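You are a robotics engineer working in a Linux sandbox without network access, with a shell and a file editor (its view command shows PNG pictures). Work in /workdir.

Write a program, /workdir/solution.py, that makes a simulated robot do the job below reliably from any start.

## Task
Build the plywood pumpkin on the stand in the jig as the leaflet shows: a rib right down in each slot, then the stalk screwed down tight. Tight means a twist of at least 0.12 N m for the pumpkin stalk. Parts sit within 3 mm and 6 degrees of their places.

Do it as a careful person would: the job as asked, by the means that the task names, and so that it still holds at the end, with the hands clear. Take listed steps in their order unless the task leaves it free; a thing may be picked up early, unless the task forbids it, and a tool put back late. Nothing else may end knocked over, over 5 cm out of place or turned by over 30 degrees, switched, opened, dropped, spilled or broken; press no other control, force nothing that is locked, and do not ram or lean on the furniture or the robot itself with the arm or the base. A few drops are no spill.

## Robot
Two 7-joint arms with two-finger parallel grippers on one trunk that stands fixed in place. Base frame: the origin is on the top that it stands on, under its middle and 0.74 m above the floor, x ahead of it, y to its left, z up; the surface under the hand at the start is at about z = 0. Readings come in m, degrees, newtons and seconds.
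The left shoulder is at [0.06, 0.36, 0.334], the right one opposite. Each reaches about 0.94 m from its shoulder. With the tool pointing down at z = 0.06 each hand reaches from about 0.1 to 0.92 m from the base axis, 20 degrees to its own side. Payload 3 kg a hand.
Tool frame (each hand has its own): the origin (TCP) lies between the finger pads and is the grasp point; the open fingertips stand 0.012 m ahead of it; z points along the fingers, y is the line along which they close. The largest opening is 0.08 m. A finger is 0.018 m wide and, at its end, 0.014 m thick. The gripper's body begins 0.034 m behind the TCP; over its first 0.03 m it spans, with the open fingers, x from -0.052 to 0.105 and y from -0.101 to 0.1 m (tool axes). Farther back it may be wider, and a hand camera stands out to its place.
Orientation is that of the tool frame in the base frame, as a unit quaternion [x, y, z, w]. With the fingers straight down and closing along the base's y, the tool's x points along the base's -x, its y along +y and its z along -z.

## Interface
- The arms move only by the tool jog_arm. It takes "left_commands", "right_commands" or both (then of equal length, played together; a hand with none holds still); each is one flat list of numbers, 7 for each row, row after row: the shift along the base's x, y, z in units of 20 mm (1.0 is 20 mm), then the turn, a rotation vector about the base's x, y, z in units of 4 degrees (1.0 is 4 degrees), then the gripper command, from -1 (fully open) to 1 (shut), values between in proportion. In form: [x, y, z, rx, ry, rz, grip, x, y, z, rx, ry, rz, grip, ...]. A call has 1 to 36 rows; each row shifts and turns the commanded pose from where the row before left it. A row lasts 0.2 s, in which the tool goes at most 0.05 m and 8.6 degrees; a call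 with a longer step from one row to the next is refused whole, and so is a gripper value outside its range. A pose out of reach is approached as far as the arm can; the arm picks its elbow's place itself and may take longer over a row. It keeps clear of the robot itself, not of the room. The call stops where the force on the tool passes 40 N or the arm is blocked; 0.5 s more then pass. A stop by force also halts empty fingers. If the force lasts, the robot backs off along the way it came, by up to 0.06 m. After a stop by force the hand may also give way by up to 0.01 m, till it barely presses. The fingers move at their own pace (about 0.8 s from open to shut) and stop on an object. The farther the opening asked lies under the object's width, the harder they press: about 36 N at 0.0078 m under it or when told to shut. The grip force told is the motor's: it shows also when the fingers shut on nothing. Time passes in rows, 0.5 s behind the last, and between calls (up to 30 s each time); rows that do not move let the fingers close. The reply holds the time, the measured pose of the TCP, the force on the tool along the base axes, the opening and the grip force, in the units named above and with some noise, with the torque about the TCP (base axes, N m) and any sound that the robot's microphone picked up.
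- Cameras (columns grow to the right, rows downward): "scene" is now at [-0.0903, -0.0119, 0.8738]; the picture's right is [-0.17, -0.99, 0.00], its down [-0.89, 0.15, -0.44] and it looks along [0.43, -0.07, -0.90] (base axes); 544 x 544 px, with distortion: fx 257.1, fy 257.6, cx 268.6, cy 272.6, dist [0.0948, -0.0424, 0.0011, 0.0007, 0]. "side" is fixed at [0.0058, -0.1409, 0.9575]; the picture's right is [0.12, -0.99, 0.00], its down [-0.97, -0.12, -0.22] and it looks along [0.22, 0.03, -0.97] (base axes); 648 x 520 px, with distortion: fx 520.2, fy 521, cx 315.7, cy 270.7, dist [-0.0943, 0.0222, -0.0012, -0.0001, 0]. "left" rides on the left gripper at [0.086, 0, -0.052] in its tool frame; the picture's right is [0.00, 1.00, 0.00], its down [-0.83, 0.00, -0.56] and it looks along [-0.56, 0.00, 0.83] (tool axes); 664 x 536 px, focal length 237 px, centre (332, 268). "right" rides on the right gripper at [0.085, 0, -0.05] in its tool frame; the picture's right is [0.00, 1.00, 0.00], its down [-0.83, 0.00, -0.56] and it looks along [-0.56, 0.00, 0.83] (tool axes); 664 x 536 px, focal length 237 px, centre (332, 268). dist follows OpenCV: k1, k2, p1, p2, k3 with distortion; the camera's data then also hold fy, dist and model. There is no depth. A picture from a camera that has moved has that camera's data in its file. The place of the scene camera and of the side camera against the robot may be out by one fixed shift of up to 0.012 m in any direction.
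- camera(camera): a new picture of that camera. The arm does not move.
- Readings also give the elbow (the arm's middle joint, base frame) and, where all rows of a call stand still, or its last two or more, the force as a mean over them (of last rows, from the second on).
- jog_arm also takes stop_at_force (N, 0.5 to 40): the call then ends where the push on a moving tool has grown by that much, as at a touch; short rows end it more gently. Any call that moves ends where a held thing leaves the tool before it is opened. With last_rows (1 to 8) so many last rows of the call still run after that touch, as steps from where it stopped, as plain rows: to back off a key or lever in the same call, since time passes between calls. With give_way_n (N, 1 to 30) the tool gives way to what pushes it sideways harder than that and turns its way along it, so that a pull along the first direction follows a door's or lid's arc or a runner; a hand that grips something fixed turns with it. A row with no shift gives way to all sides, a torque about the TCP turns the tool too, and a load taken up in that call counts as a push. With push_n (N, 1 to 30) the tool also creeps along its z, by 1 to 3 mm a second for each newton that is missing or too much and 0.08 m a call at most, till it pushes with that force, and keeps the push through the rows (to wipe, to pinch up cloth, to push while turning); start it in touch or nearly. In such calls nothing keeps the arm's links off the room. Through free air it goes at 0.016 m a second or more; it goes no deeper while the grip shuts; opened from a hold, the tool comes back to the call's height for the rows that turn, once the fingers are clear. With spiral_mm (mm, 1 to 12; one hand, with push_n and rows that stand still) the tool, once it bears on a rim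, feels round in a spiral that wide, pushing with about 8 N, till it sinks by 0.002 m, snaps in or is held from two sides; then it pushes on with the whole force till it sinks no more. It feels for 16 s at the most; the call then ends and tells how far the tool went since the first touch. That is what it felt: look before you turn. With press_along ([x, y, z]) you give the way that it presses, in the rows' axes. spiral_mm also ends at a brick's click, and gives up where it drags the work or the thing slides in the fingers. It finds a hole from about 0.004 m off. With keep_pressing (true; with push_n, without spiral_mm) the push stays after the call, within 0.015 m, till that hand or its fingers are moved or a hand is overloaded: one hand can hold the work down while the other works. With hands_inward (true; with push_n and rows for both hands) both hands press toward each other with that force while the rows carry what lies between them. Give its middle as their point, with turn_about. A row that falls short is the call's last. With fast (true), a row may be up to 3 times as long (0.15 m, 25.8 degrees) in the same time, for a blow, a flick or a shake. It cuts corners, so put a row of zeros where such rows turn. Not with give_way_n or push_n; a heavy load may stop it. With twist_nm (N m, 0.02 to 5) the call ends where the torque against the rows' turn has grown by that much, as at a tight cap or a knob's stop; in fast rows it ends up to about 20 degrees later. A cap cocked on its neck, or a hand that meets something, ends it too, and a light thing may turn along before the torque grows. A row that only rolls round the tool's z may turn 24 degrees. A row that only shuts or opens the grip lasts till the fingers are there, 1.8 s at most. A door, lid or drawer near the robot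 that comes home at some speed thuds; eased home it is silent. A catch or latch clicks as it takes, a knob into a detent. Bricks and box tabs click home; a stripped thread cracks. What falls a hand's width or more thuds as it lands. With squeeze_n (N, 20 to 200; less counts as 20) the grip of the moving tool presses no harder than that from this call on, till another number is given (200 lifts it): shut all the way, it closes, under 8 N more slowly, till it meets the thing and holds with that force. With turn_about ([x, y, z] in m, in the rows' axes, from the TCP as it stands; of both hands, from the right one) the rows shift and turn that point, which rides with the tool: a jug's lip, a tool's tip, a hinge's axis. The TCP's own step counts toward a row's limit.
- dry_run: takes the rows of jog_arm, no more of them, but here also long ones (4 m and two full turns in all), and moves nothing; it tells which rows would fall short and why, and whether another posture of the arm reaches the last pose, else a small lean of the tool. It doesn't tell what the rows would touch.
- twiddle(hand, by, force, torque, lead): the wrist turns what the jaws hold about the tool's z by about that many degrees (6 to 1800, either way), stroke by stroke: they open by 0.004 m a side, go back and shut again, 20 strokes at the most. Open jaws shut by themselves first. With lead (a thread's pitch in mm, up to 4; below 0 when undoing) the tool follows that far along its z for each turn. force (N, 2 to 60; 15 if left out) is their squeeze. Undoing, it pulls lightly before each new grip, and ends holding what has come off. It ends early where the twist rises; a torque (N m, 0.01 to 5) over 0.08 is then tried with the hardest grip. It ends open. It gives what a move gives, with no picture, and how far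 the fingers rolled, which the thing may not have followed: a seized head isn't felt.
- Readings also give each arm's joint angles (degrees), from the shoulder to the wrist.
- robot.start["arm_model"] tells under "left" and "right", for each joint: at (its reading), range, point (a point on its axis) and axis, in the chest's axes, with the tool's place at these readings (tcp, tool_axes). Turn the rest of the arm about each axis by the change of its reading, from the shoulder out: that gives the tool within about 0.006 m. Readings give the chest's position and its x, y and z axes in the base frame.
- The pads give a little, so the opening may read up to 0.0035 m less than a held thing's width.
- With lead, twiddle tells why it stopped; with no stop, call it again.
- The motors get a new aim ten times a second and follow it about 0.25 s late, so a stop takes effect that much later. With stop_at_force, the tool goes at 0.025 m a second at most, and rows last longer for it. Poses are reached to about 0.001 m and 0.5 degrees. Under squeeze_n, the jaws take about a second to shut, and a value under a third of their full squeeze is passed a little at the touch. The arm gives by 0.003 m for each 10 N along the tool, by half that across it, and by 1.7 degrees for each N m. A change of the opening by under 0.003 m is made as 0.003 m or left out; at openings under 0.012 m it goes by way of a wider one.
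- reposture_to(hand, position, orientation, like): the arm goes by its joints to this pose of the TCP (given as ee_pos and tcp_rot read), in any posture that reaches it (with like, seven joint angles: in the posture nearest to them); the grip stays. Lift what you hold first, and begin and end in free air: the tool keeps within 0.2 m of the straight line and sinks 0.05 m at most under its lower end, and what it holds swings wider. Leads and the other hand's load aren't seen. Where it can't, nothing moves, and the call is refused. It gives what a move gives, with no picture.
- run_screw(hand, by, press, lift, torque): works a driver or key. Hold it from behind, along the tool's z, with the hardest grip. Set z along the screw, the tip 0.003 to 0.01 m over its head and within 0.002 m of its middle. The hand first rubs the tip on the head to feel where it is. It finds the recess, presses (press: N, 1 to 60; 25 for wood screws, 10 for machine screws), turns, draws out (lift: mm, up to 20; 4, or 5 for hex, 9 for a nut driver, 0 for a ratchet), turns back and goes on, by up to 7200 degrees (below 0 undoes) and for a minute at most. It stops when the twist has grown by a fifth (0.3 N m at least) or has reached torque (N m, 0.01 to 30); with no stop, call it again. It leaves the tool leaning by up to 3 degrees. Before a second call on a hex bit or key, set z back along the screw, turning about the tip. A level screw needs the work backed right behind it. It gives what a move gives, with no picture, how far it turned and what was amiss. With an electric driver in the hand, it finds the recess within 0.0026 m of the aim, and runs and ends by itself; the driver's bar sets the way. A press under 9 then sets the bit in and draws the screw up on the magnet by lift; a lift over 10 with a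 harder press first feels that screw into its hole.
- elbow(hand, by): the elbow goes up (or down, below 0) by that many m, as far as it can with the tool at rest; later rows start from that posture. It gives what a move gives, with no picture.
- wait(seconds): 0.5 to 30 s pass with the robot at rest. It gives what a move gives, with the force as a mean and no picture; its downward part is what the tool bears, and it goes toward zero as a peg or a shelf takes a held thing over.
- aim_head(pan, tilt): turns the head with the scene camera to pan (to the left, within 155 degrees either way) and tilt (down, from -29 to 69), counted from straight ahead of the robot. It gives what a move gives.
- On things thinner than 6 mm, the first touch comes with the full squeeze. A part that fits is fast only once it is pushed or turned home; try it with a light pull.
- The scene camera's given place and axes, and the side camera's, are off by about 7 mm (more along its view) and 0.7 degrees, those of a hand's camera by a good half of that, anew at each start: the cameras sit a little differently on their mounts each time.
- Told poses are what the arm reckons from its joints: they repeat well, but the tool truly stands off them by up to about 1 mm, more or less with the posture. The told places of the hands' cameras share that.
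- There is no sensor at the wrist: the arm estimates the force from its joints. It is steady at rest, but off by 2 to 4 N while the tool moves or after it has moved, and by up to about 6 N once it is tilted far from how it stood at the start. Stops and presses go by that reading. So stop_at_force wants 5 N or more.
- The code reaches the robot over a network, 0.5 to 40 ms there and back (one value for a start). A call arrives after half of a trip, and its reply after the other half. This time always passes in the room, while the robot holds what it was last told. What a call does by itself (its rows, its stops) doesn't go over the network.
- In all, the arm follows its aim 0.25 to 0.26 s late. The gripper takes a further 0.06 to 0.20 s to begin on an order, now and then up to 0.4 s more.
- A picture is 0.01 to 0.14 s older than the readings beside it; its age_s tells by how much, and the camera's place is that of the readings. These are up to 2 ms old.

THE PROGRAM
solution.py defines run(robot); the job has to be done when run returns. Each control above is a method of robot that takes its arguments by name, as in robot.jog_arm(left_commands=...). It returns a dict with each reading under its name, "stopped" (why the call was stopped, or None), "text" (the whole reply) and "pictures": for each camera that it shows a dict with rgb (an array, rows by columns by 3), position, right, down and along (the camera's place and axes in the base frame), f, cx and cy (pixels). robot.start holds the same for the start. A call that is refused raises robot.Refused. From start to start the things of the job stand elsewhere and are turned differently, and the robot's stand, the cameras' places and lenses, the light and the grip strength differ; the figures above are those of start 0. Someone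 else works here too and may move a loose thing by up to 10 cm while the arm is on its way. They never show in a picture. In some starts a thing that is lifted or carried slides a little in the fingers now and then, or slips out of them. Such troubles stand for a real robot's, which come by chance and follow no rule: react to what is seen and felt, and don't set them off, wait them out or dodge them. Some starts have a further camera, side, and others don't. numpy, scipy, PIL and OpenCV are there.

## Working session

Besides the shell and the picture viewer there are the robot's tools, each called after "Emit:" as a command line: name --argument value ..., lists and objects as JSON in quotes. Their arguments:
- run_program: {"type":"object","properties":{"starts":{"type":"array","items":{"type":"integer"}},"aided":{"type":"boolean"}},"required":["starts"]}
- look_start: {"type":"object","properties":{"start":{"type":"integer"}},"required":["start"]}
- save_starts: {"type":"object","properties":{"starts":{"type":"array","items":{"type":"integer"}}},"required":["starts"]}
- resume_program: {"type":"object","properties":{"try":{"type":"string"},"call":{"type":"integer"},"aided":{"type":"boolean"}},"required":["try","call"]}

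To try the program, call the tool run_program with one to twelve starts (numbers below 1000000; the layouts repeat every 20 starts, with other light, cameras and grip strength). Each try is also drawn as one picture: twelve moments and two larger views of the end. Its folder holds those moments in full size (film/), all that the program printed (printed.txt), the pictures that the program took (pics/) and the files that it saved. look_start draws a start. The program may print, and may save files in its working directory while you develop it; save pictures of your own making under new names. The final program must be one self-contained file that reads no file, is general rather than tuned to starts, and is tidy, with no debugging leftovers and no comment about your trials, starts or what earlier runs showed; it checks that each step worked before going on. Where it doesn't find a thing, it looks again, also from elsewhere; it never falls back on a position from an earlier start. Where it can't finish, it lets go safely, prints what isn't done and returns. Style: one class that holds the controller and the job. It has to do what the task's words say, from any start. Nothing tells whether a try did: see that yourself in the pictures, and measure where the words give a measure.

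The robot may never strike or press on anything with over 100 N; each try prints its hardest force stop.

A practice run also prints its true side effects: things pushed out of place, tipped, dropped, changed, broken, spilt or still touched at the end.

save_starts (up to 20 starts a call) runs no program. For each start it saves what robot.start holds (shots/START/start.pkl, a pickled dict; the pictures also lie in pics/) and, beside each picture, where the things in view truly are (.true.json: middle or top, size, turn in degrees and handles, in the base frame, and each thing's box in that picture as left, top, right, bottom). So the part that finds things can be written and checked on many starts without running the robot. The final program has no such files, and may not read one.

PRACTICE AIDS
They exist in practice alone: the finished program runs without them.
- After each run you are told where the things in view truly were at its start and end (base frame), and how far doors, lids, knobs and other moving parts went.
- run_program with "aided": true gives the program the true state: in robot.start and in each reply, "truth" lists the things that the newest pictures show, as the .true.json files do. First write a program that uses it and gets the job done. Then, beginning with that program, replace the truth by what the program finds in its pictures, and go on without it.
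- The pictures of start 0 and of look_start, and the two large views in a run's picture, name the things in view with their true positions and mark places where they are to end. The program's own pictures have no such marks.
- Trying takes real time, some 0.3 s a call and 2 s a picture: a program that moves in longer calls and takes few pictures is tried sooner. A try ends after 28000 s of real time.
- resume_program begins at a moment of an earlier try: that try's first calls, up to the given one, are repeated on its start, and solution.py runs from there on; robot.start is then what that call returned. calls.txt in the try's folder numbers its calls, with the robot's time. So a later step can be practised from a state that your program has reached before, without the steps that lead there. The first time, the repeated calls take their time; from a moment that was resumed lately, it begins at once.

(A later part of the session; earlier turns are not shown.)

```bash
cd /workdir; sed -n 400,780p vis.py
```

```text
    return np.stack([*np.meshgrid(xs, ys, indexing='ij'), np.full((len(xs), len(ys)), height)], -1)


ROOM_CELL, TALLEST, UNSEEN = 0.01, 0.28, 9.0
ROOM = table_grid([0.35, 0], 0.75, 0, ROOM_CELL)


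def carve(heights, view):
    """Lowers the map of how high things may stand, wherever the view shows bare table behind."""
    camera = camera_of(view)
    bare = cv2.erode(cv2.blur(view.table, (3, 3)) * view.clear, np.ones((3, 3), np.uint8))
    for level in np.r_[0:0.06:0.01, 0.06:0.27:0.015]:
        points = ROOM + level * UP
        free = (read(bare, project(view, camera, points)) > 0.6) & ((points - camera[:3, 3]) @ camera[:3, 2] > 0.02)
        heights[free] = np.minimum(heights[free], level)


def room_cells(points):
    return np.rint((points - ROOM[0, 0])[..., :2] / ROOM_CELL).astype(np.int32).clip(0, min(ROOM.shape[:2]) - 1)


def height_at(heights, points):
    cells = room_cells(points)
    return heights[cells[..., 0], cells[..., 1]]


def footprints(things):
    """A map of the room that is 1 under the things and just round them."""
    covered = np.zeros(ROOM.shape[:2], np.uint8)
    for thing in things:
        corners = np.vstack([apply(thing.pose, solid.corners.reshape(-1, 3)) for solid in thing.shape])
        cv2.fillConvexPoly(covered, cv2.convexHull(room_cells(corners)[:, ::-1].copy()), 1)
    return cv2.dilate(covered, np.ones((5, 5), np.uint8))


def fenced(heights, things, columns):
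    """The map to plan by: no entries for what is known by its shape, a little margin, and walls round the table."""
    seen = (heights == 0).astype(np.uint8)
    heights = cv2.dilate(np.minimum(heights, TALLEST) * (1 - footprints(things)), np.ones((3, 3), np.uint8))
    for column in columns:
        near = np.linalg.norm((ROOM - column)[..., :2], axis=2) < 0.16
        heights[near], seen[near] = 0, 1
    table = cv2.fillConvexPoly(np.zeros_like(seen), cv2.convexHull(cv2.findNonZero(seen)), 1)
    return np.where(cv2.erode(table, np.ones((3, 3), np.uint8)) > 0, heights, UNSEEN)


def table_width(heights, side):
    """How far the bare table was seen to go to the left (1) or right (-1), ahead of the robot."""
    ahead = (ROOM[:, 0, 0] > 0.15) & (ROOM[:, 0, 0] < 0.5)
    return np.median((side * ROOM[..., 1] * (heights == 0)).max(1)[ahead])


def table_depth(heights):
    """How far ahead the bare table was seen to go."""
    return np.sort((ROOM[..., 0] * (heights == 0)).max(0))[-8]


def clearance(points, things, enough=0.02):
    """How far each set of points stays from the things, if less than enough."""
    gaps = np.full(points.shape[:-1], enough)
    low, high = points.reshape(-1, 3).min(0, initial=9), points.reshape(-1, 3).max(0, initial=-9)
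    for thing in things:
        for solid in thing.shape:
            corners = apply(thing.pose, solid.corners)
            if (corners.min((0, 1)) > high + enough).any() or (corners.max((0, 1)) < low - enough).any():
                continue
            local = apply(solid.to_local @ inverse(thing.pose), points)
            beyond = np.maximum(solid.low - local, local - solid.high)
            near = beyond.max(-1) < enough
            across = np.linalg.norm(beyond[near][:, :2].clip(0), axis=1) - depth_inside(solid, local[near])
            gaps[near] = np.minimum(gaps[near], np.maximum(across, beyond[near][:, 2]))
    return gaps.min(-1)


# ---------------------------------------------------------------- finding the parts

def colour_at(views, colour, points):
    """How well the views that show the points agree that they have that colour (a map for each view)."""
    total = count = 0
    for view, image in zip(views, colour):
        pixels = project(view, camera_of(view), points)
        shown = read(view.clear, pixels)
        total, count = total + shown * read(image, pixels), count + shown
    return total / np.maximum(count, min(len(views), 2))


def peaks(score, count, radius):
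    """The indices of the highest local maxima, at least radius cells apart."""
    score = score.copy()
    for _ in range(count):
        index = np.unravel_index(score.argmax(), score.shape)
        yield index
        cv2.circle(score, (int(index[1]), int(index[0])), radius, float(score.min()), -1)


def best_turn(scores):
    """Of (angle, map) pairs, the best value in each cell and the angle that gave it."""
    best = angles = None
    for angle, score in scores:
        if best is None:
            best, angles = score, np.full(score.shape, float(angle))
        angles[score > best] = angle
        best = np.maximum(best, score)
    return best, angles


def correlate(image, points, weights):
    """The weighted sum of the image at the points (m), laid out round each of its cells."""
    cells = np.rint(np.asarray(points) / CELL).astype(int)
    half = np.abs(cells).max()
    kernel = np.zeros((2 * half + 1,) * 2, np.float32)
    np.add.at(kernel, tuple((cells + half).T), weights)
    return cv2.filter2D(image, -1, kernel, borderType=cv2.BORDER_CONSTANT)


def find_stand(view, middle, half):
    """The empty stand in one view: a wooden square with six dark slots. None if it is not there."""
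    grid = table_grid(middle, half, BASE_TOP * MM)
    light, wood = (colour_at([view], [image], grid) for image in (view.light, view.wood + view.orange))
    dark = cv2.morphologyEx(light, cv2.MORPH_BLACKHAT, np.ones((9, 9), np.uint8)).clip(0, 0.8) / 0.8 * wood
    dark, wood = cv2.GaussianBlur(dark, (0, 0), 0.7), cv2.GaussianBlur(wood, (0, 0), 1.5)
    slots = np.vstack([turned([[r, 0] for r in range(37, 54, 2)], angle) for angle in SLOT_HEADINGS]) * MM
    corners = box(-1, 1, -1, 1) * MM

    def score(angle):
        total = correlate(dark, turned(slots, angle), 1) - correlate(dark, turned(slots, angle + 30), 1)
        square = correlate(wood, turned(corners * 58, angle), 1) - correlate(wood, turned(corners * 78, angle), 1)
        return total / len(slots) + square / 8

    best, angles = best_turn((angle, score(angle)) for angle in range(-90, 90, 3))
    stands = []
    for index, angle in product(peaks(best, 3, 10), (0, 60, -60)):
        pose = pose_of(grid[index] * [1, 1, 0], turn(UP, angles[index] + angle))
        stands.append(make_thing(STAND, pose, 6, [0.5, 0.5, 4]))
        fit([view], stands[-1:], reaches=(4, 3, 2, 2))
    stand = max(stands, key=match_of)
    return stand if stand.match > 0.55 and stand.seen > 60 else None


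def inner_points(solid, pitch, margin):
    """Points spread over the middle plane of a solid."""
    low, high = solid.low, solid.high
    grid = np.stack(np.meshgrid(*(np.arange(low[i], high[i], pitch) for i in (0, 1)), (low[2] + high[2]) / 2), -1)
    return apply(inverse(solid.to_local), grid[depth_inside(solid, grid) > margin])


RIB_POINTS = inner_points(RIB[0], 6 * MM, 2 * MM)


def colour_share(views, thing, points, colour, others=()):
    """The share of a thing's points that have its colour, wherever nothing else stands before them."""
    points, values = apply(thing.pose, points), [np.zeros(3)]
    for view in views:
        camera = camera_of(view)
        pixels = project(view, camera, points)
        shown = in_picture(view, pixels) & visible(points, camera[:3, 3], [view.hand, *others])
        values.append(read(getattr(view, colour), pixels[shown]))
    return float(np.concatenate(values).mean())


def find_standing_ribs(views, middle, half, others):
    """The ribs that stand upright in slots."""
    heights = RIB_POINTS[:, 2].round(4)
    layers = [(colour_at(views, [view.orange for view in views], table_grid(middle, half, height)),
               RIB_POINTS[heights == height, :2] - [0.06, 0]) for height in np.unique(heights[heights > 0.025])[::2]]
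    count = sum(len(points) for _, points in layers)

    def score(angle):
        return sum(correlate(image, turned(np.r_[points, points + [0, 0.012], points - [0, 0.012]], angle),
                             np.repeat([1, -0.3, -0.3], len(points))) for image, points in layers) / count

    best, angles = best_turn((angle, score(angle)) for angle in range(0, 360, 6))
    grid, ribs = table_grid(middle, half, 0), []
    for index in peaks(best, 10, 18):
        pose = pose_of(grid[index], turn(UP, angles[index])) @ pose_of([-0.06, 0, 0])
        ribs.append(make_thing(SLOTTED_RIB, pose, [5, 5, 0.5], [1, 1, 5], TENON))
        fit(views, ribs[-1:], others, reaches=(6, 4, 3))
    ribs = [rib for rib in ribs if colour_share(views, rib, RIB_POINTS[heights > 0.025], 'orange', others) > 0.8]
    fit(views, ribs, others, reaches=(3, 2))
    return [rib for rib in ribs if rib.match > 0.55]


def overlap(view, camera, solid, pose, evidence):
    """The sum of the evidence over the pixels that a solid would cover."""
    corners = project(view, camera, apply(pose, solid.corners))
    x0, y0 = np.maximum(corners.min((0, 1)), 0).astype(int)
    x1, y1 = np.maximum(corners.max((0, 1)) + 2, 0).astype(int)
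    patch = evidence[y0:y1, x0:x1]
    return patch[draw_solid(np.zeros(patch.shape, np.uint8), corners - [x0, y0]) > 0].sum() if patch.size else 0.0


def climb(score, poses, pivot, shift_mm, turn_degrees, rounds=10, count=100, keep=16):
    """A random search that starts from the poses and narrows in; gives the best few, the very best first."""
    random, pivot, poses = np.random.default_rng(0), pose_of(pivot), np.array(poses)
    spread = np.r_[np.broadcast_to(shift_mm, 3) * MM, np.broadcast_to(turn_degrees, 3) * DEG]
    values = np.array(score(poses))
    for width, kept in zip(np.geomspace(1, 0.2, rounds), np.geomspace(keep, keep / 8 + 1, rounds)):
        best = np.argsort(-values)[:round(kept)]
        poses, values = poses[best], values[best]
        for _ in range(max(1, count // len(poses))):
            steps = random.normal(size=(len(poses), 6)) * spread * width
            tried = poses @ pivot @ poses_of(steps[:, :3], steps[:, 3:]) @ inverse(pivot)
            reached = np.array(score(tried))
            poses[reached > values], values = tried[reached > values], np.maximum(values, reached)
    return list(poses[np.argsort(-values)])


def find_leaflet(views, middle, others):
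    """The leaflet that faces the robot from behind the middle: a board with a light border. None if there is none."""
    rim = LEAFLET[0].samples[::2]
    inner, outer = rim[:, 0] - 0.004 * rim[:, 2], rim[:, 0] + 0.008 * rim[:, 2]
    maps = [(view, camera_of(view), cv2.GaussianBlur(view.light - view.table, (0, 0), 1.5)) for view in views]

    def score(poses):
        total = 0
        for view, camera, image in maps:
            within, beyond = (project(view, camera, apply_each(poses, points)) for points in (inner, outer))
            total += ((read(image, within) - read(image, beyond)) * read(view.clear, within)).clip(-1, 1).mean(1)
        return total

    starts = [pose_of(place, turn(UP, yaw)) for yaw in range(-18, 19, 6)
              for place in table_grid(middle + [0.2, 0, 0], 0.2, 0, 0.01).reshape(-1, 3)]
    leaflet = make_thing(LEAFLET, climb(score, starts, [0, 0, 0], [4, 10, 0], [0, 0, 2], count=400, keep=40)[0],
                         [8, 8, 1], [0.3, 1, 3])
    fit(views, [leaflet], others, reaches=(6, 4, 3, 2))
    return leaflet if leaflet.match > 0.5 else None


def ends_met(rib):
    """The share of the short edges across a rib's thickness that are where they should be."""
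    misses = np.concatenate([[9]] + [np.where(e.found, np.abs(e.miss), 9)[e.crosswise] for e in rib.edges])
    return (misses < 1.2).mean()


def stray_orange(view, others):
    """Above zero where orange shows that no known rib explains, below zero where no rib can be."""
    camera = camera_of(view)
    ribs = outline_of(view, camera, [other for other in others if other.shape[0] is RIB[0]])
    orange = view.orange * (1 - cv2.dilate(ribs, np.ones((5, 5), np.uint8)))
    return (orange - (1 - view.orange) * (1 - 0.8 * outline_of(view, camera, others))) * view.clear


def orange_spots(views, middle, half, others, heights):
    """The middles of the biggest lumps of stray orange in what was free space."""
    maps = [cv2.dilate(stray_orange(view, others), np.ones((3, 3), np.uint8)) for view in views]
    grid = table_grid(middle, half, 0, 0.005)
    points = grid + np.arange(0.005, 0.16, 0.01)[:, None, None, None] * UP
    values = np.array([read(image, project(view, camera_of(view), points)) for view, image in zip(views, maps)])
    lump = ((values > 0.5).sum(0) >= 2) & (values.min(0) > -0.5) & (points[..., 2] > height_at(heights, grid) - 0.01)
    lump[lump] = clearance(points[lump][:, None], others) > 0
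    weights = ((values > 0.5).sum(0) ** 3 * lump).astype(np.float32)
    density = cv2.GaussianBlur(weights.sum(0), (0, 0), 5)
    for index in peaks(density, 3, 22):
        near = weights * (np.linalg.norm(grid - grid[index], axis=2) < 0.085)
        if (near > 0).sum() > 20:
            yield (points * near[..., None]).sum((0, 1, 2)) / near.sum()


def rib_score(views, others):
    """A function that tells for many poses of a rib at once how much stray orange each would explain."""
    maps = [(view, camera_of(view), cv2.GaussianBlur(stray_orange(view, others), (0, 0), 1.5)) for view in views]

    def score(poses):
        points, total = apply_each(poses, RIB_POINTS), 0
        for view, camera, image in maps:
            sight = points.mean(1) - camera[:3, 3]
            distance = np.linalg.norm(sight, axis=1)
            facing = np.abs((sight * poses[:, :3, 1]).sum(1) / distance).clip(0, 1)
            total += read(image, project(view, camera, points)).mean(1) * (facing + 0.3 * np.sqrt(1 - facing ** 2))
        return total + points[..., 2].min(1).clip(None, 0) / 0.01

    return score


RIB_CENTRE = RIB_POINTS.mean(0)
RIB_TURNS = np.array([pose_of(rotation=turn(UP, a) @ turn([1, 0, 0], b) @ turn([0, 1, 0], c)) @ pose_of(-RIB_CENTRE)
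                      for b in range(-90, 91, 15) for c in range(0, 360, 15)
                      for a in np.linspace(0, 360, int(24 * np.cos(b * DEG)) + 1, endpoint=False)])


def laid_flat(pose):
    """The rib's pose with one face on the table."""
    level = Rotation.align_vectors([UP], [pose[:3, 1] * np.sign(pose[2, 1])])[0].as_matrix() @ pose[:3, :3]
    return pose_of([*apply(pose, RIB_CENTRE)[:2], 4 * MM], level) @ pose_of(-RIB_CENTRE)


def fit_rib(views, poses, others, shift_mm, turn_degrees, reaches=(5, 4, 3, 2, 2)):
    """The best fit of a rib from any of the poses. None if the views do not bear it out."""
    ribs = []
    for pose in poses:
        rib = make_thing(RIB, pose, shift_mm, turn_degrees, RIB_CENTRE)
        fit(views, [rib], others, reaches)
        if apply(rib.pose, RIB_POINTS)[:, 2].max() < 0.011:
            rib = make_thing(RIB, laid_flat(rib.pose), [3, 0.3, 3], [0.2, 3, 0.2], RIB_CENTRE)
            fit(views, [rib], others, reaches)
        rib.merit = rib.match + colour_share(views, rib, RIB_POINTS, 'orange', others) / 2
        ribs.append(rib)
    rib = max(ribs, key=lambda thing: thing.merit)
    return rib if rib.match > 0.5 and rib.merit > 0.85 else None


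def find_loose_rib(views, middle, others):
    """A rib that lies, leans or stands near the middle in any way at all."""
    score = rib_score(views, others)
    starts = np.concatenate([pose_of(middle * [1, 1, part]) @ RIB_TURNS for part in (0.4, 0.8, 1.2)])
    poses = []
    for pose in climb(score, starts, RIB_CENTRE, 6, 9, rounds=12, count=4000, keep=400):
        if all(np.abs(apply(pose, RIB_POINTS) - apply(other, RIB_POINTS)).max() > 0.012 for other in poses):
            poses.append(pose)
    return fit_rib(views, poses[:4], others, 5, 6)


def find_held_rib(view, tool, expected, others):
    """A rib that has slid in its plane between another hand's fingers, from a view of its face."""
    pivot = apply(inverse(expected), tool[:3, 3]) * [1, 0, 1]
    starts = [expected @ pose_of(pivot, turn([0, 1, 0], angle)) @ pose_of(-point)
              for point in inner_points(RIB[0], 5 * MM, -3.5 * MM) for angle in range(0, 360, 6)]
    poses = climb(rib_score([view], others), starts, RIB_CENTRE, [3, 0, 3], [0, 4, 0], count=400, keep=24)
    return fit_rib([view], poses, others, [4, 1, 4], [1, 4, 1])


def ring(radius, height, count):
    return np.c_[circle(radius, count), np.full(count, height)] * MM


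DISC_POINTS = ring(21, 4, 16)
PEG_POINTS = np.vstack([ring(7, height, 5) for height in (20, 27, 34, 40)])


def fit_stalk(views, pose, others, shift_mm, tilt_degrees, reaches=(5, 3, 2)):
    """Fits the stalk near a pose, trying every turn of its six-sided peg. None if it is not there."""
    tilt = [*np.broadcast_to(tilt_degrees, 2), 15]
    tries = [make_thing(STALK, pose, shift_mm, tilt) for _ in range(3)]
    for stalk, angle in zip(tries, (0, 20, -20)):
        stalk.pose = pose @ spin(angle)
        fit(views, [stalk], others, reaches)
    stalk = max(tries, key=match_of)
    peg = Record(shape=STALK[1:], pose=stalk.pose)
    stalk.disc = colour_share(views, stalk, DISC_POINTS, 'olive', [peg, *others])
    stalk.peg = colour_share(views, stalk, PEG_POINTS, 'wood', [Record(shape=STALK[:1], pose=stalk.pose), *others])
    sunk = apply(stalk.pose, np.vstack([DISC_POINTS, PEG_POINTS]))[:, 2].min() < -0.004
    return stalk if stalk.match > 0.45 and stalk.disc > 0.4 and stalk.peg > 0.55 and not sunk else None


def stalk_score(views):
    """A function that tells how well poses of the stalk cover the stalk's colours in the views."""
    maps = [(view, camera_of(view), (2 * view.olive - 1) * (1 - view.wood) * view.clear,
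             (view.wood - 0.7) * (1 - view.olive) * view.clear) for view in views]
    return lambda poses: [sum(overlap(view, camera, STALK[0], pose, disc) + overlap(view, camera, STALK[3], pose, peg)
                              for view, camera, disc, peg in maps) for pose in poses]


LYING_STALK = pose_of([0, 0, 23.6 * MM], turn([0, 1, 0], 109))


def find_stalk(views, middle, half, others):
    """The stalk, standing or lying, on the table or on top of something. None if the views do not show it."""
    score, stalks, printed = stalk_score(views), [None], [other for other in others if other.shape is LEAFLET]
    for level in (0, 0.02, 0.12, 0.05, 0.085):
        grid = table_grid(middle, half, level)
        olive = np.maximum(*(colour_at(views, [view.olive for view in views], points)
                             * (clearance(points[..., None, :], printed, 0.1) > level / 2)
                             for points in (grid + 0.003 * UP, grid + 0.024 * UP)))
        olive = cv2.GaussianBlur(olive, (0, 0), 7)
        for place in (pose_of(grid[index]) for index in peaks(olive, 3, 25) if olive[index] > 0.04):
            standing = climb(score, [place], [0, 0, 0], [7, 7, 4 * (level > 0)], 0, rounds=6, count=16)[0]
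            stalks.append(fit_stalk(views, standing, others, [4, 4, 4 if level else 0.5], 2 if level else 0.3))
            if match_of(stalks[-1]) < 0.7:
                starts = [place @ spin(angle) @ rest for angle in range(0, 360, 20)
                          for rest in (LYING_STALK, pose_of([0, 0, 0.02], turn([0, 1, 0], 30)))]
                stalks += [fit_stalk(views, pose, others, 4, 8)
                           for pose in climb(score, starts, [0, 0, 0], 6, [12, 12, 0])[:2]]
            if max(map(match_of, stalks)) >= 0.7:
                return max(stalks, key=match_of)
    return max(stalks, key=match_of)
```

```bash
cd /workdir; cat kin.py hold.py
```

```text
# ---------------------------------------------------------------- the arms

SWIVELS = np.array([0, 20, 40, 65, -25, -55])
REST = np.array([0.0, -15, 0, 65, 0, 130, 0])


def make_arm(start, name):
    """What is known of an arm: its joints, how its camera sits, and what its fingers were last told."""
    model, chest = start['arm_model'][name], np.array(start['chest position'])
    points = np.array(model['point']) + chest
    return Record(name=name, side=np.sign(points[0, 1]), at=np.array(model['at']), limits=np.array(model['range']).T,
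                  points=points, axes=np.array(model['axis']), shoulder=points[0],
                  tool=pose_of(model['tcp'] + chest, np.array(model['tool_axes']).T),
                  elbow_room=abs(points[0, 1]) + 0.13, blocked=False, aim=None, opening=0.08, held=None, rim=None,
                  gape=WIDE, white=None, eye=None, mount=np.zeros(6), skew=np.zeros(3), sightings=[], matches=[])


def arm_frames(arm, postures):
    """For each posture (seven angles): a point on each joint's axis, the axes, and the tool's pose."""
    frames, points, axes = np.tile(np.eye(4), (len(postures), 1, 1)), [], []
    for point, axis, angles in zip(arm.points, arm.axes, (postures - arm.at).T):
        points.append(frames[:, :3, :3] @ point + frames[:, :3, 3])
        axes.append(frames[:, :3, :3] @ axis)
        step = np.tile(np.eye(4), (len(postures), 1, 1))
        step[:, :3, :3] = Rotation.from_rotvec(np.outer(angles * DEG, axis)).as_matrix()
        step[:, :3, 3] = point - step[:, :3, :3] @ point
        frames = frames @ step
    return np.stack(points, 1), np.stack(axes, 1), frames @ arm.tool


def elbow_gap(arm, postures):
    """For each posture, how much farther the elbow might stand out to the side."""
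    points, axes, _ = arm_frames(arm, postures.reshape(-1, 7))
    gaps = arm.elbow_room - arm.side * points[:, 3, 1] - 0.05 * np.abs(axes[:, 3, 1]) - 0.06
    return gaps.reshape(postures.shape[:-1])


def solve_arm(arm, goals, swivels=SWIVELS):
    """Postures for the goals, one for each angle of the third joint, and how strained each is (inf: out of reach)."""
    shape, free = (len(goals), len(swivels)), [0, 1, 3, 4, 5, 6]
    goals = np.repeat(goals, len(swivels), 0)
    wrists = goals[:, :3, 3] - 0.21 * goals[:, :3, 2] - arm.shoulder
    postures = np.tile([0, 25, 0, 110, 0, 50, 0.0], (len(goals), 1))
    postures[:, 2] = np.tile(swivels, shape[0])
    postures[:, 0] = -arm.side * np.arctan2(wrists[:, 1], wrists[:, 0]) / DEG + 0.8 * postures[:, 2]
    for attempt in range(24):
        points, axes, tools = arm_frames(arm, postures)
        turns = Rotation.from_matrix(goals[:, :3, :3] @ tools[:, :3, :3].transpose(0, 2, 1)).as_rotvec()
        if attempt == 0:
            postures[:, 6] += (turns * axes[:, 6]).sum(1) / DEG
            continue
        miss = np.c_[(goals - tools)[:, :3, 3], 0.3 * turns]
        slopes = np.concatenate([np.cross(axes, tools[:, None, :3, 3] - points), 0.3 * axes], 2)[:, free]
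        step = np.linalg.solve(slopes @ slopes.transpose(0, 2, 1) + 2e-4 * np.eye(6), slopes @ miss[..., None])[..., 0]
        postures[:, free] += step / np.maximum(1, np.abs(step).max(1, keepdims=True) / 0.4) / DEG
    middle = arm.limits.mean(0)
    postures = wrap(postures - middle) + middle
    spare = np.minimum(postures - arm.limits[0] - [0, 0, 0, 18, 0, 0, 0], arm.limits[1] - postures)
    forearm = points[:, 3, None] + np.linspace(0, 1, 6)[:, None] * (points[:, 4] - points[:, 3])[:, None]
    from_trunk = np.linalg.norm(forearm[..., :2], axis=2).min(1)
    from_wall = elbow_gap(arm, postures)
    strain = (((1 - spare / 20).clip(0) ** 2).sum(1) * 4 + np.abs(postures[:, 2] - 10) / 40
              + ((np.abs(postures[:, 4]) - 60).clip(0) / 25) ** 2 + (0.21 - from_trunk).clip(0) / 0.02
              + (0.02 - from_wall).clip(0) / 0.01)
    strain[(spare.min(1) < 2) | (np.linalg.norm(miss, axis=1) > 0.001) | (points[:, 3, 2] < 0.3)] = np.inf
    strain[from_wall < 0] = np.inf
    return postures.reshape(*shape, 7), strain.reshape(shape)


BALL = np.array([np.array(way) / np.linalg.norm(way) for way in product((-1, 0, 1), repeat=3) if any(way)])


def link_points(arm, postures):
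    """For each posture, points on the wrist and on the near half of the forearm."""
    points = arm_frames(arm, postures)[0]
    middles = [points[:, 6]] + [points[:, 4] + part * (points[:, 3] - points[:, 4]) for part in (0, 0.25, 0.5)]
    return np.concatenate([middle[:, None] + 0.065 * BALL for middle in middles], 1)


# ---------------------------------------------------------------- the hand, and the ways it can hold the parts

def hand_pose(position, yaw, lean=0.0):
    """Fingers down, looking toward the heading yaw; a positive lean lifts the camera's side."""
    return pose_of(position, turn(UP, yaw) @ np.diag([-1.0, 1.0, -1.0]) @ turn([0, 1, 0], lean))


def lean_of(pose):
    return np.arccos(np.clip(-pose[..., 2, 2], -1, 1)) / DEG


def raised(pose, height):
    return shifted(pose, height * UP)


def backed(pose, distance):
    return pose @ pose_of([0, 0, -distance])


def way(start, goal, step, step_degrees):
    """Poses in even steps from start to goal."""
    shift, angle = (goal - start)[:3, 3], Rotation.from_matrix(goal[:3, :3] @ start[:3, :3].T).as_rotvec()
    count = int(max(np.linalg.norm(shift) / step, np.linalg.norm(angle) / DEG / step_degrees)) + 1
    return [pose_of(start[:3, 3] + part * shift, Rotation.from_rotvec(part * angle).as_matrix() @ start[:3, :3])
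            for part in np.arange(1, count + 1) / count]


def block(xs, ys, zs, pitch=3.2):
    """Points (m) all along the edges of a block given in mm and in slanted rows on its faces, so no rib fits between."""
    axes = [np.linspace(low, high, int((high - low) / pitch) + 2) for low, high in (xs, ys, zs)]
    index = np.indices([len(axis) for axis in axes]).reshape(3, -1).T
    faces = ((index == 0) | (index == index.max(0))).sum(1)
    index = index[(faces > 1) | ((faces == 1) & (index @ [1, 3, 4] % 11 == 0))]
    return np.stack([axis[column] for axis, column in zip(axes, index.T)], 1) * MM


# The hand's body in two tiers, the block on its back, the camera, the camera's arm and the wrist.
HAND_BODY = np.vstack([block((-24, 24), (-105, 105), (-70, -32)), block((-29, 29), (-107, 107), (-140, -78), 4.5),
                       block((-56, -30), (-22, 22), (-82, -29)), block((66, 112), (-23, 23), (-80, -31)),
                       block((30, 60), (-12, 12), (-100, -52)), block((-50, 50), (-50, 50), (-270, -103), 7)])


@cache
def hand_points(opening):
    """Points on the hand and wrist, a few mm outside them but for the fingers' ends."""
    inner = opening / MM / 2
    one = np.vstack([block((-9, 9), (inner - 3, inner + 17), (4, 12)),
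                     block((-12, 12), (inner - 3, inner + 19), (-10, 2), 4),
                     block((-13, 13), (inner - 3, inner + 33), (-34, -16), 4)])
    return np.vstack([HAND_BODY, one, one * [1, -1, 1]])


OPENINGS = NARROW, MEDIUM, WIDE, WIDEST = 0.024, 0.036, 0.044, 0.062
# Along the rib's band: x and z in mm, the direction across the band in degrees, and its width in mm.
SPINE = [(21, 110.6, 90, 13), (44, 113, 90, 23), (58, 110.5, 58, 27), (68, 99, 32, 27), (73, 85, 13, 27),
         (74, 72, 0, 27), (72, 57.5, -12, 27), (66, 42.5, -30, 27), (44.5, 25, 90, 31), (44.5, 11, 0, 20)]


def face_hold(x, z, yaw, lean, cost):
    """The tool in the rib's axes, with a finger on each face."""
    return Record(pose=hand_pose([x * MM, 0, z * MM], yaw, lean), opening=NARROW, widths=(0.004, 0.012), cost=cost,
                  touch=0)


def edge_hold(x, z, across, width, skew, face, flip, lean):
    """The tool in the rib's axes, coming from one face, with the fingertips on the two edges of the band."""
    closing = flip * np.array([np.cos((across + skew) * DEG), 0, np.sin((across + skew) * DEG)])
    inward = np.array([0, face, 0])
    rotation = np.stack([np.cross(closing, inward), closing, inward], 1) @ turn([0, 1, 0], lean)
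    pad = np.array(list(product(range(-9, 10), [0], range(-5, 13)))) * MM @ rotation.T
    depth = pad @ inward
    touching = pad[depth > depth.max() - 7 * MM].mean(0)
    position = np.array([x, 0, z]) * MM - touching + inward * (touching @ inward + 3 * MM - depth.max())
    opening = next(opening for opening in OPENINGS if opening / MM > min(width + abs(skew) / 2 + 8, 43))
    return Record(pose=pose_of(position, rotation), opening=opening, widths=(0.009, 0.04),
                  cost=6 + abs(z - 72) / 15 + abs(lean) / 20 + abs(skew) / 3, touch=0.003)


def stalk_hold(yaw, lean, height, back, opening, cost=0):
    """The tool in the stalk's axes, with the fingers on its peg or, lower down, on the rim of its disc."""
    return Record(pose=backed(hand_pose(height * MM * UP, yaw, lean), back * MM), opening=opening, touch=0,
                  widths=(0.018, 0.03) if height > 3 else (0.042, 0.056),
                  cost=cost + (lean != 0) * 10 + abs(lean) / 8 + abs(height - 28) / 6 + back / 4)


# Holds from which a rib can go into its slot. The camera sees a rib best from the side of its tongue (yaw 0).
TOP_HOLDS = [face_hold(x, z, yaw, lean, abs(lean) / 8 + yaw / 30 + (z - 101) / 6)
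             for (x, z), yaw, lean in product([(59, 101), (54, 108), (49, 114)], (0, 180), (0, -7, 7, -14, 14, -24, 24))]
OTHER_HOLDS = ([face_hold(x, z, yaw, lean, 6) for (x, z, *_), yaw, lean in product(SPINE, (0, 180), range(0, 360, 15))]
               + [edge_hold(*place, *manner) for place, *manner
                  in product(SPINE, (0, 24, -24), (1, -1), (1, -1), (0, 12, -12, 22, -22, 34, -34, 45, -45))])
STALK_HOLDS = ([stalk_hold(yaw, 0, 28, 0, WIDE) for yaw in range(0, 360, 15)]
               + [stalk_hold(yaw, lean, height, 0, WIDE) for yaw, lean, height
                  in product(range(0, 360, 15), (12, -12, 22, -22, 32, -32), (30, 36))]
               + [stalk_hold(yaw + roll, sign * lean, *place, abs(roll) / 6) for yaw, roll, sign, lean, place
                  in product((0, 180), (0, 18, -18, 36, -36), (1, -1), range(45, 140, 8),
                             [(25, 0, MEDIUM), (25, 5, MEDIUM), (34, 5, MEDIUM), (1.4, 8, WIDEST)])])

# In the axes of a hand that holds a rib: where the other hand sees its face, and the room it may take after a slide.
VIEWPOINTS = [inverse(hand_pose(0, 0)) @ hand_pose(-0.03 * UP, yaw, -46) @ pose_of([0.065, 0, -0.172])
              for yaw in (90, -90)]
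SLID_RIM = block((-70, 70), (-4, 4), (0, 120), 5)
RIB_RIM = RIB[0].samples[::3, 0]
RIB_CORE = np.array([[x, 0, z] for x, z, *_ in SPINE[:-1]]) * MM
STALK_RIM = np.vstack([ring(25, 0, 18), ring(12, 42, 6)])
STALK_CORE = np.array([[0, 0, 1.4], [0, 0, 22], [0, 0, 34]]) * MM
# Shut fingers that bear with the lowest edge of their ends on the origin, and the room that a hand wants round a part.
PRESSES = [Record(pose=hand_pose(0, yaw, lean) @ pose_of([0.009 * np.sign(lean), 0, -0.012]), opening=0, cost=abs(lean) / 10)
           for yaw, lean in product(range(0, 360, 20), (0, 18, -18, 34, -34, 48, 62))]
HAND_ROOM = np.vstack([ring(radius, height, 24) for radius, height in product((30, 55, 80, 110), (8, 50, 90))])
RACK = [prism([box(13, 82, -33, 33)], 0, 20.5, [])]
JIG = [prism([box(-85, 85, -50, 50)], 0, 12, []), prism([box(-50, 50, -85, 85)], 0, 12, [])]


def takers(pose, opening, room=0.007):
    """The top holds that the other hand has room for while one hand is at this pose in the rib's axes."""
    giver = cKDTree(apply(pose, hand_points(opening)))
    for hold in TOP_HOLDS:
        if giver.query(apply(hold.pose, hand_points(hold.opening)), distance_upper_bound=room)[0].min() > room:
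            yield hold


def meeting(left, right):
    """The turn of a rib that makes two tools, given in its axes, come down on it from the left and from the right."""
    up, leftward = (v / np.linalg.norm(v) for v in (-(left + right)[:3, 2], (right - left)[:3, 2]))
    return np.stack([np.cross(leftward, up), leftward, up])


def flat_in_fingers(held):
    """A rib's pose in the tool's axes, once shutting fingers have squared it up; small leans are left as they are."""
    normal = held[:3, 1] * np.sign(held[1, 1])
    if abs(held[1, 1]) > np.cos(1.5 * DEG) and abs(inverse(held)[1, 3]) < 1 * MM:
        return held
    squared = pose_of(rotation=Rotation.align_vectors([[0, 1, 0]], [normal])[0].as_matrix()) @ held
    return shifted(squared, [0, -squared[1, 3], 0])
```

```bash
cd /workdir; grep -v '# DEV$' ctl.py | sed -n 1,400p
```

```text
# ---------------------------------------------------------------- the job

LOOKOUTS = [((0.30, -0.05, 0.36), -45), ((0.28, -0.15, 0.33), 10), ((0.36, 0.10, 0.36), -85),
            ((0.40, -0.20, 0.36), -170), ((0.38, 0.22, 0.36), 0), ((0.50, 0.00, 0.40), -90)]
CLEAR_HEIGHT = 0.185
APPROACH = 0.055
HOVER = 0.045
OUTBOARD = pose_of([0.02, 0, 0])  # a rib's foot passes the hub only this far out from its slot
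LEAD_IN = 0.0116
# Rounds of tries at a slot, in mm: the tenon outward, the tongue outward, and both sideways.
PECKS = ([(0, 0, 0), (0, 0, 0), (-0.3, -0.3, 0.4), (-0.3, -0.3, -0.4)],
         [(0, 0, 0), (0.6, 0.8, 0), (0, 0.3, 0.9), (0, 0.3, -0.9), (-0.8, 0, 0)],
         [(1.5, 1.6, 0), (0, 1.6, 0), (3, 2, 0), (-1.6, 1.2, 0), (-3, 1, 0)])
TOUCHING = -0.0015
BRUSH = 0.02  # how far a hand may push the light leaflet back to get at a dropped part
ENOUGH_NM, AIMED_NM = 0.18, 0.3  # the stalk needs 0.12 N m; the rest allows for the error of the torque reading


class PumpkinBuilder:
    """Works with one arm at a time, led by that arm's hand camera; the other arm waits out of the way."""

    def __init__(self, robot):
        self.robot, self.state = robot, robot.start
        self.arms = [make_arm(robot.start, name) for name in ('left', 'right')]
        for arm in self.arms:
            arm.aim = self.tool(arm)
        self.columns = [arm.shoulder for arm in self.arms] + [np.array(robot.start['chest position'])]
        self.heights, self.room_ahead = np.full(ROOM.shape[:2], UNSEEN, np.float32), 0.63
        self.stand, self.stalk, self.leaflet, self.leaflet_limit, self.fixtures = None, None, None, None, []
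        self.racked, self.loose, self.seated = [], [], {}
        self.last_place, self.tried, self.spots_used = None, [], []
        self.twist = 0.0

    # ---- moving

    def call(self, name, aim=None, **arguments):
        """Works a control. The hand scatters round its aim, so the aim is kept for as long as readings bear it out."""
        self.state = getattr(self.robot, name)(**arguments)
        self.arm.aim = self.tool()
        if aim is not None and not self.state['stopped']:
            miss = offset(aim, self.tool())
            if np.linalg.norm(miss[:3]) < 1.6 * MM and np.linalg.norm(miss[3:]) < 0.7 * DEG:
                self.arm.aim = nudged(aim, 0.2 * miss)
        return self.state['stopped']

    def reading(self, name):
        return self.state[f'{self.arm.name}_{name}']

    def tool(self, arm=None):
        name = (arm or self.arm).name
        return pose_of(self.state[name + '_ee_pos'], Rotation.from_quat(self.state[name + '_tcp_rot']).as_matrix())

    def holding(self):
        return self.arm.held is not None and self.reading('gripper_width') > 0.004

    def other_arm(self):
        return self.arms[self.arm is self.arms[0]]

    def path(self, goals, step, step_degrees):
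        poses = [self.arm.aim]
        for goal in goals:
            poses += way(poses[-1], goal, step, step_degrees)
        return poses

    def commands(self, poses):
        """The rows that lead from each of the poses to the next."""
        rows = [[*((b - a)[:3, 3] / 0.02), *(Rotation.from_matrix(b[:3, :3] @ a[:3, :3].T).as_rotvec() / DEG / 4),
                 1 - self.arm.opening / 0.04] for a, b in zip(poses, poses[1:])]
        return {self.arm.name + '_commands': np.ravel(rows).round(5).tolist()}

    def is_at(self, goal):
        miss = offset(goal, self.tool())
        return np.linalg.norm(miss[:3]) < 0.004 and np.linalg.norm(miss[3:]) < 2.5 * DEG

    def move(self, *goals, step=0.03, step_degrees=7, **options):
        """Goes through the goals in straight lines. Tells whether the hand arrived."""
        poses = self.path(goals, step, step_degrees)
        for first in range(0, len(poses) - 1, 36):
            part = poses[first:first + 37]
            if self.call('jog_arm', part[-1], **self.commands(part), **options):
                break
        return self.is_at(goals[-1])

    def feel(self, *goals, force, step=0.005):
        """Goes slowly, and stops at a touch."""
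        return self.move(*goals, step=step, step_degrees=3, stop_at_force=force)

    def jaws(self, opening):
        self.arm.opening = opening
        if opening:
            self.arm.held = None
        self.move(self.arm.aim)

    def dry_run(self, goals, step=0.1, step_degrees=40):
        try:
            return self.robot.dry_run(**self.commands(self.path(goals, step, step_degrees)))['text']
        except self.robot.Refused:
            return ''

    def in_reach(self, goals):
        return 'every row is in reach' in self.dry_run(goals)

    def can_get_to(self, pose):
        verdict = self.dry_run([pose], 4, 360)
        return 'every row is in reach' in verdict or 'another posture' in verdict

    def load_points(self, arm=None):
        """Points on what the hand holds, in the tool's axes."""
        arm = arm or self.arm
        return apply(arm.held, arm.rim) if arm.held is not None else np.zeros((0, 3))

    def bulk(self, arm=None):
        """Points on the hand and on its load, in the tool's axes."""
        return np.vstack([hand_points(0.08), self.load_points(arm)])

    def lifted(self, pose, height=CLEAR_HEIGHT):
        """The pose, raised if need be till the hand and its load are wholly above that height."""
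        lowest = apply(pose, self.bulk())[:, 2].min()
        return raised(pose, max(0.0, height - lowest))

    def rise(self, height=CLEAR_HEIGHT):
        """Goes straight up, but also forward if the elbow would else swing out to the side or the trunk is near."""
        goal = self.lifted(self.tool(), height)
        if self.is_at(goal):
            return True
        goals = np.array([shifted(goal, [ahead, 0, 0]) for ahead in np.arange(0, 0.2, 0.03)])
        gaps = np.minimum(elbow_gap(self.arm, solve_arm(self.arm, goals, self.reading('joint angles')[2:3])[0][:, 0]),
                          self.room_ahead - apply_each(goals, self.bulk())[..., 0].max(1))
        top, clear = goals[gaps.clip(None, 0).argmax()], self.lifted(self.tool(), 0.135)
        twisted = abs(self.reading('joint angles')[4]) > 80  # straight moves would then swing the elbow out
        if twisted and self.move(clear) and self.in_reach([top]):
            if self.reposture(np.array(self.reading('joint angles')), top):
                return True
        if self.move(max(way(self.tool(), goal, 0.06, 90)[0], clear, key=lambda pose: pose[2, 3]), top):
            return True
        return 'out of reach' in self.state['text'] and goal[0, 3] < 0.25 and self.move(goals[4])

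    def swing_is_free(self, *stops):
        """Whether the arm, turning its joints evenly from each posture to the next, keeps clear of everything."""
        postures = np.vstack([np.linspace(start, end, 20) for start, end in zip(stops, stops[1:])])
        space, other = self.space(), self.other_arm()
        hands = apply_each(arm_frames(self.arm, postures)[2], self.bulk()[::2])
        beside = cKDTree(apply(self.tool(other), self.bulk(other))).query(hands, distance_upper_bound=0.03)[0]
        gaps = np.array([elbow_gap(self.arm, postures),
                         self.arm.elbow_room - (self.arm.side * hands[..., 1]).max(1),
                         self.room_ahead - hands[..., 0].max(1),
                         (hands[..., 2] - np.minimum(height_at(space.heights, hands), TALLEST)).min(1) - 0.015,
                         clearance(hands, space.things) - 0.015,
                         beside.min(1) - 0.02])
        return (gaps.min(1) > gaps[:, [0, -1]].min(1).clip(None, 0) - 0.002).all()

    def route(self, start, end):
        """The postures on a free way to the end: straight, or with the upper arm drawn back. None if there is none."""
        detours = [[(start + end) / 2 - [0, back, 0, 0, 0, 0, 0], end] for back in (10, 20, 30)]
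        return next((stops for stops in [[end], *detours] if self.swing_is_free(start, *stops)), None)

    def reposture(self, posture, pose=None):
        """Goes by the joints to the posture, or to a pose in the posture nearest to it. Tells whether it did."""
        pose = arm_frames(self.arm, posture[None])[2][0] if pose is None else pose
        try:
            self.arm.blocked = bool(self.call('reposture_to', pose, hand=self.arm.name, like=posture.tolist(),
                                              position=pose[:3, 3].tolist(),
                                              orientation=Rotation.from_matrix(pose[:3, :3]).as_quat().tolist()))
        except self.robot.Refused:
            return False
        return self.is_at(pose) and not self.arm.blocked

    def turn_joints(self, posture, pose=None):
        """Goes by the joints at one go; in stages if the upper arm has too far to unwind for that."""
        stages = np.linspace(self.reading('joint angles'), posture, 5)
        if self.reposture(posture, pose):
            return True
        wound = abs(stages[0, 2] - posture[2]) > 60 and not self.arm.blocked
        return wound and all(self.reposture(stage) for stage in stages[1:-1]) and self.reposture(posture, pose)

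    def swing(self, posture, pose=None):
        """Goes by the joints to the pose, in that posture; by way of the rest if there is no straighter way."""
        for stops in ([posture], [REST, posture]):
            stops = [np.array(self.reading('joint angles')), *stops]
            routes = [self.route(start, end) for start, end in zip(stops, stops[1:])]
            if all(routes):
                if all(map(self.turn_joints, sum(routes, [])[:-1])) and self.turn_joints(posture, pose):
                    return True
                if self.arm.blocked:
                    break
        return False

    def overhead(self, goal, height):
        """A pose over everything with a free, straight way down to the goal. None if the arm gets to none."""
        for ahead in (0, 0.06, 0.12):
            above = shifted(self.lifted(goal, height), [ahead, 0, 0])
            descent = apply_each(np.array(way(above, goal, 0.01, 90)), self.bulk())
            if (not ahead or self.gap(np.vstack(descent), self.space()) > 0) and self.can_get_to(above):
                return above
        return None

    def travel(self, *goals):
        """Goes over everything to the first goal, in a posture from which the arm can go on through the others."""
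        loaded, self.arm.blocked, swung = self.holding(), False, False
        for height in (CLEAR_HEIGHT, TALLEST + 0.02) if self.can_get_to(goals[-1]) else ():
            above = None if swung else self.overhead(goals[0], height)
            if above is None:
                break
            postures, strain = solve_arm(self.arm, np.array([above, *goals]))
            strain = strain.max(0)
            for index in np.argsort(strain)[:min(3, np.isfinite(strain).sum())]:
                if self.arm.blocked or not self.rise(height) or self.holding() != loaded:
                    return False
                if self.swing(postures[0, index], above):
                    if self.in_reach(goals):
                        return self.is_at(goals[0]) or self.move(goals[0])
                    swung = True
        return False

    def rest(self):
        """Takes the hand high up to the arm's own side."""
        pose = arm_frames(self.arm, REST[None])[2][0]
        if not (self.is_at(pose) or any(self.rise(height) and self.swing(REST) for height in (CLEAR_HEIGHT, 0.35))):
            self.move(pose_of(pose[:3, 3] * [1.1, 0.85, 0.7], self.tool()[:3, :3]))
            self.swing(REST)

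    def use(self, arm):
        """Sends the working arm to its rest if the other one is wanted."""
        if arm is not self.arm:
            self.rest()
            self.arm = arm

    # ---- planning

    def things(self, but=None):
        parts = [self.stand, self.stalk, self.leaflet, *self.racked, *self.loose, *self.seated.values(), *self.fixtures]
        return [thing for thing in parts if thing is not None and thing is not but]

    def space(self, but=None):
        """What is in the way: the things of known shape, and a map of heights for all else."""
        return Record(things=self.things(but), heights=fenced(self.heights, self.things(), self.columns))

    @staticmethod
    def gap(points, space):
        """The least room round the points; below TOUCHING they would meet something."""
        above = (points[:, 2] - height_at(space.heights, points)).min()
        return above if above < TOUCHING else clearance(points, space.things, 0.005)

    def costs(self, arm, poses, points, space, approach=0.0):
        """How hard each pose is for an arm whose hand takes up the points, and the way to it; inf if impossible."""
        poses = np.array(poses)
        hands = apply_each(poses, points[::2])
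        from_robot = np.min([np.linalg.norm(hands[..., :2] - column[:2], axis=2).min(1) for column in self.columns], 0)
        costs = (0.105 - from_robot).clip(0) / 0.002 + (lean_of(poses) - 35).clip(0) / 5
        costs[(from_robot < 0.06) | ((hands[..., 2] - height_at(space.heights, hands)).min(1) < TOUCHING)] = np.inf
        possible = np.flatnonzero(np.isfinite(costs))
        if not len(possible):
            return costs
        postures, strain = solve_arm(arm, poses[possible])
        if elbow_gap(arm, REST) < 0.1:
            strain[elbow_gap(arm, solve_arm(arm, np.array([self.lifted(pose) for pose in poses[possible]]))[0]) < 0] = np.inf
        costs[possible] += strain.min(1)
        soft = [thing for thing in space.things if thing is self.leaflet]
        firm = Record(things=[self.leaflet_limit if thing is self.leaflet else thing for thing in space.things],
                      heights=space.heights)
        for index, links in zip(possible, link_points(arm, postures[np.arange(len(possible)), strain.argmin(1)])):
            taken = np.vstack([links, apply(poses[index], points)])
            gap = self.gap(taken, firm) if costs[index] < np.inf else -1
            if gap > TOUCHING and approach:
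                entry = backed(poses[index], approach)
                steps = np.array([backed(poses[index], approach / 2), entry, raised(entry, 0.04), raised(entry, 0.09)])
                taken = np.vstack([taken, *apply_each(steps, points)])
                gap = self.gap(taken, firm)
            brushing = (0.003 - clearance(taken, soft)).clip(0) / 0.0008 if gap > TOUCHING else np.inf
            costs[index] += max(0, 0.003 - gap) / 0.002 + brushing
        return costs

    def hold_costs(self, arm, pose, holds, space):
        """How hard it is for the arm to take, or let go of, a part at that pose by each of the holds."""
        costs, tools = np.full(len(holds), np.inf), pose @ np.array([hold.pose for hold in holds])
        for opening in OPENINGS:
            chosen = np.flatnonzero((lean_of(tools) < 62) & [hold.opening == opening for hold in holds])
            if len(chosen):
                costs[chosen] = self.costs(arm, tools[chosen], hand_points(opening), space, APPROACH)
        return costs

    def slot_pose(self, slot):
        return self.stand.pose @ spin(slot)

    def empty_slots(self):
        """In an order that leaves low, free ways to the later ones."""
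        first = min(SLOT_HEADINGS, key=lambda slot: abs(wrap(heading(self.slot_pose(slot)[:, 0]) - 30)))
        return [int(slot) for slot in (first + np.array([0, 60, 120, -60, -120, -180])) % 360 if slot not in self.seated]

    def slot_costs(self, arm, holds, but=None):
        """For each empty slot that no stray part lies across, how hard it is to put a rib in by each of the holds."""
        space, strays, costs = self.space(but), [part for part in [*self.loose, self.stalk] if part and part is not but], {}
        for slot in self.empty_slots():
            goal = self.slot_pose(slot)
            if min(clearance(apply(raised(goal, up), RIB_RIM), strays) for up in (0, 0.02)) > 0.002:
                route = [raised(goal, CLEAR_HEIGHT) @ OUTBOARD, raised(goal, HOVER) @ OUTBOARD, goal]
                strain = solve_arm(arm, np.array([pose @ hold.pose for pose in route for hold in holds]))[1]
                awkward = np.isinf(strain.reshape(len(route), len(holds), -1).max(0).min(1))
                costs[slot] = self.hold_costs(arm, goal, holds, space) + 40 * awkward
        return costs

    # ---- looking

    def look(self):
        """A view of the hand's camera. The hand's pose in it comes from the picture's own, finer data."""
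        arm = self.arm
        picture = self.robot.camera(camera=arm.name)['pictures'][arm.name]
        if arm.white is None:
            arm.white, arm.eye = white_of(picture), inverse(self.tool()) @ place_of(picture)
        arm.sightings.append((self.tool(), place_of(picture)))
        told = shifted(place_of(picture), -arm.skew)
        view = make_view(picture, arm, told, told @ inverse(arm.eye), self.reading('gripper_width'))
        carve(self.heights, view)
        return view

    def learn_eye(self, views):
        """Splits the camera's told place into its place on the hand and a fixed shift of the told place."""
        arm = self.arm
        slopes = np.vstack([np.c_[tool[:3, :3], np.eye(3)[:, :2]] for tool, _ in arm.sightings])
        gaps = np.concatenate([(told - tool)[:3, 3] for tool, told in arm.sightings])
        solution = np.linalg.lstsq(slopes, gaps, rcond=None)[0]
        axes = Rotation.from_matrix([tool[:3, :3].T @ told[:3, :3] for tool, told in arm.sightings]).mean()
        skew = np.r_[solution[3:], 0]
        for view in views:
            view.told = shifted(view.told, arm.skew - skew)
        arm.eye, arm.skew = pose_of(solution[:3], axes.as_matrix()), skew

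    def look_from(self, poses):
        """A view from each of the poses that the hand gets to."""
        return [self.look() for pose in poses if self.travel(pose)]

    def look_round(self, point, height, back, count, arms=None):
        """Views of a point from several sides, by the working arm unless the other gets round it much better."""
        yaws, space = np.arange(0, 360, 15), self.space()
        poses = [hand_pose([*point[:2], height] - turn(UP, yaw) @ [back, 0, 0], yaw) for yaw in yaws]
        rings = [(arm, self.costs(arm, poses, hand_points(0.08), space) < 5) for arm in arms or self.arms]
        arm, usable = max(rings, key=lambda ring: ring[1].sum() * (2 if ring[0] is self.arm else 1))
        self.use(arm)
        chosen = list(np.flatnonzero(usable))
        while len(chosen) > count:
            gaps = (np.roll(yaws[chosen], -1) - np.roll(yaws[chosen], 1)) % 360
            del chosen[gaps.argmin()]
        return self.look_from(poses[index] for index in chosen)

    def see_stand(self, views, also):
        stand = make_thing(STAND, self.stand.pose, [1.5, 1.5, 0.4], [0.08, 0.08, 0.8])
        fit(views, [stand], [*self.things(but=self.stand), *also])
        return stand

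    def follow_stand(self, views, also=()):
        """Brings the stand, which has some play in its jig, and the ribs in it up to date."""
        stand = self.see_stand(views, also)
        if stand.match > 0.5:
            for rib in self.seated.values():
                rib.pose = stand.pose @ inverse(self.stand.pose) @ rib.pose
            self.stand = stand
        return stand.match > 0.5

    def follow_leaflet(self, views):
        """Brings the leaflet, which slides at a touch, up to date."""
        if self.leaflet:
            leaflet = make_thing(LEAFLET, self.leaflet.pose, [8, 8, 0.3], [0.1, 0.1, 3])
            fit(views, [leaflet], self.things(but=self.leaflet), reaches=(12, 8, 6, 4, 3, 2))
            if leaflet.match > 0.55:
                self.leaflet = leaflet

    # ---- getting ready

    def survey(self):
        """Finds the stand, learns from several views of it how each hand's camera sits, and finds the parts."""
        for self.arm in self.arms:
            self.rise(0.35)
        self.use(self.arms[0])
        for position, yaw in LOOKOUTS:
            views = self.look_from([hand_pose(position, yaw)])
            first = find_stand(views[0], position, 0.4) if views else None
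            if first and self.calibrate(views, first):
                break
        else:
            raise RuntimeError('the stand was not found')
        self.take_stock(views)
        self.use(self.arms[1])
        if not any(self.calibrate([], self.stand) for _ in range(2)):
            raise RuntimeError('the second hand did not see the stand')

    def take_stock(self, views):
        middle = self.last_place = self.stand.pose[:3, 3]
        self.racked = find_standing_ribs(views, middle, 0.36, [self.stand])
        fit(views, self.things(), reaches=(2, 2), calibrate=True)
        self.fixtures = [Record(shape=RACK, pose=rib.pose) for rib in self.racked]
        self.fixtures.append(Record(shape=JIG, pose=self.stand.pose))
        self.room_ahead = max(self.room_ahead, table_depth(self.heights) - 0.01)
        for arm in self.arms:
            arm.elbow_room = max(arm.elbow_room, table_width(self.heights, arm.side) - 0.05)
        self.leaflet = find_leaflet(views, middle, self.things())
        self.leaflet_limit = self.leaflet and Record(shape=LEAFLET, pose=self.leaflet.pose @ pose_of([BRUSH, 0, 0]))
        self.stalk = find_stalk(views, middle, 0.45, self.things())
```

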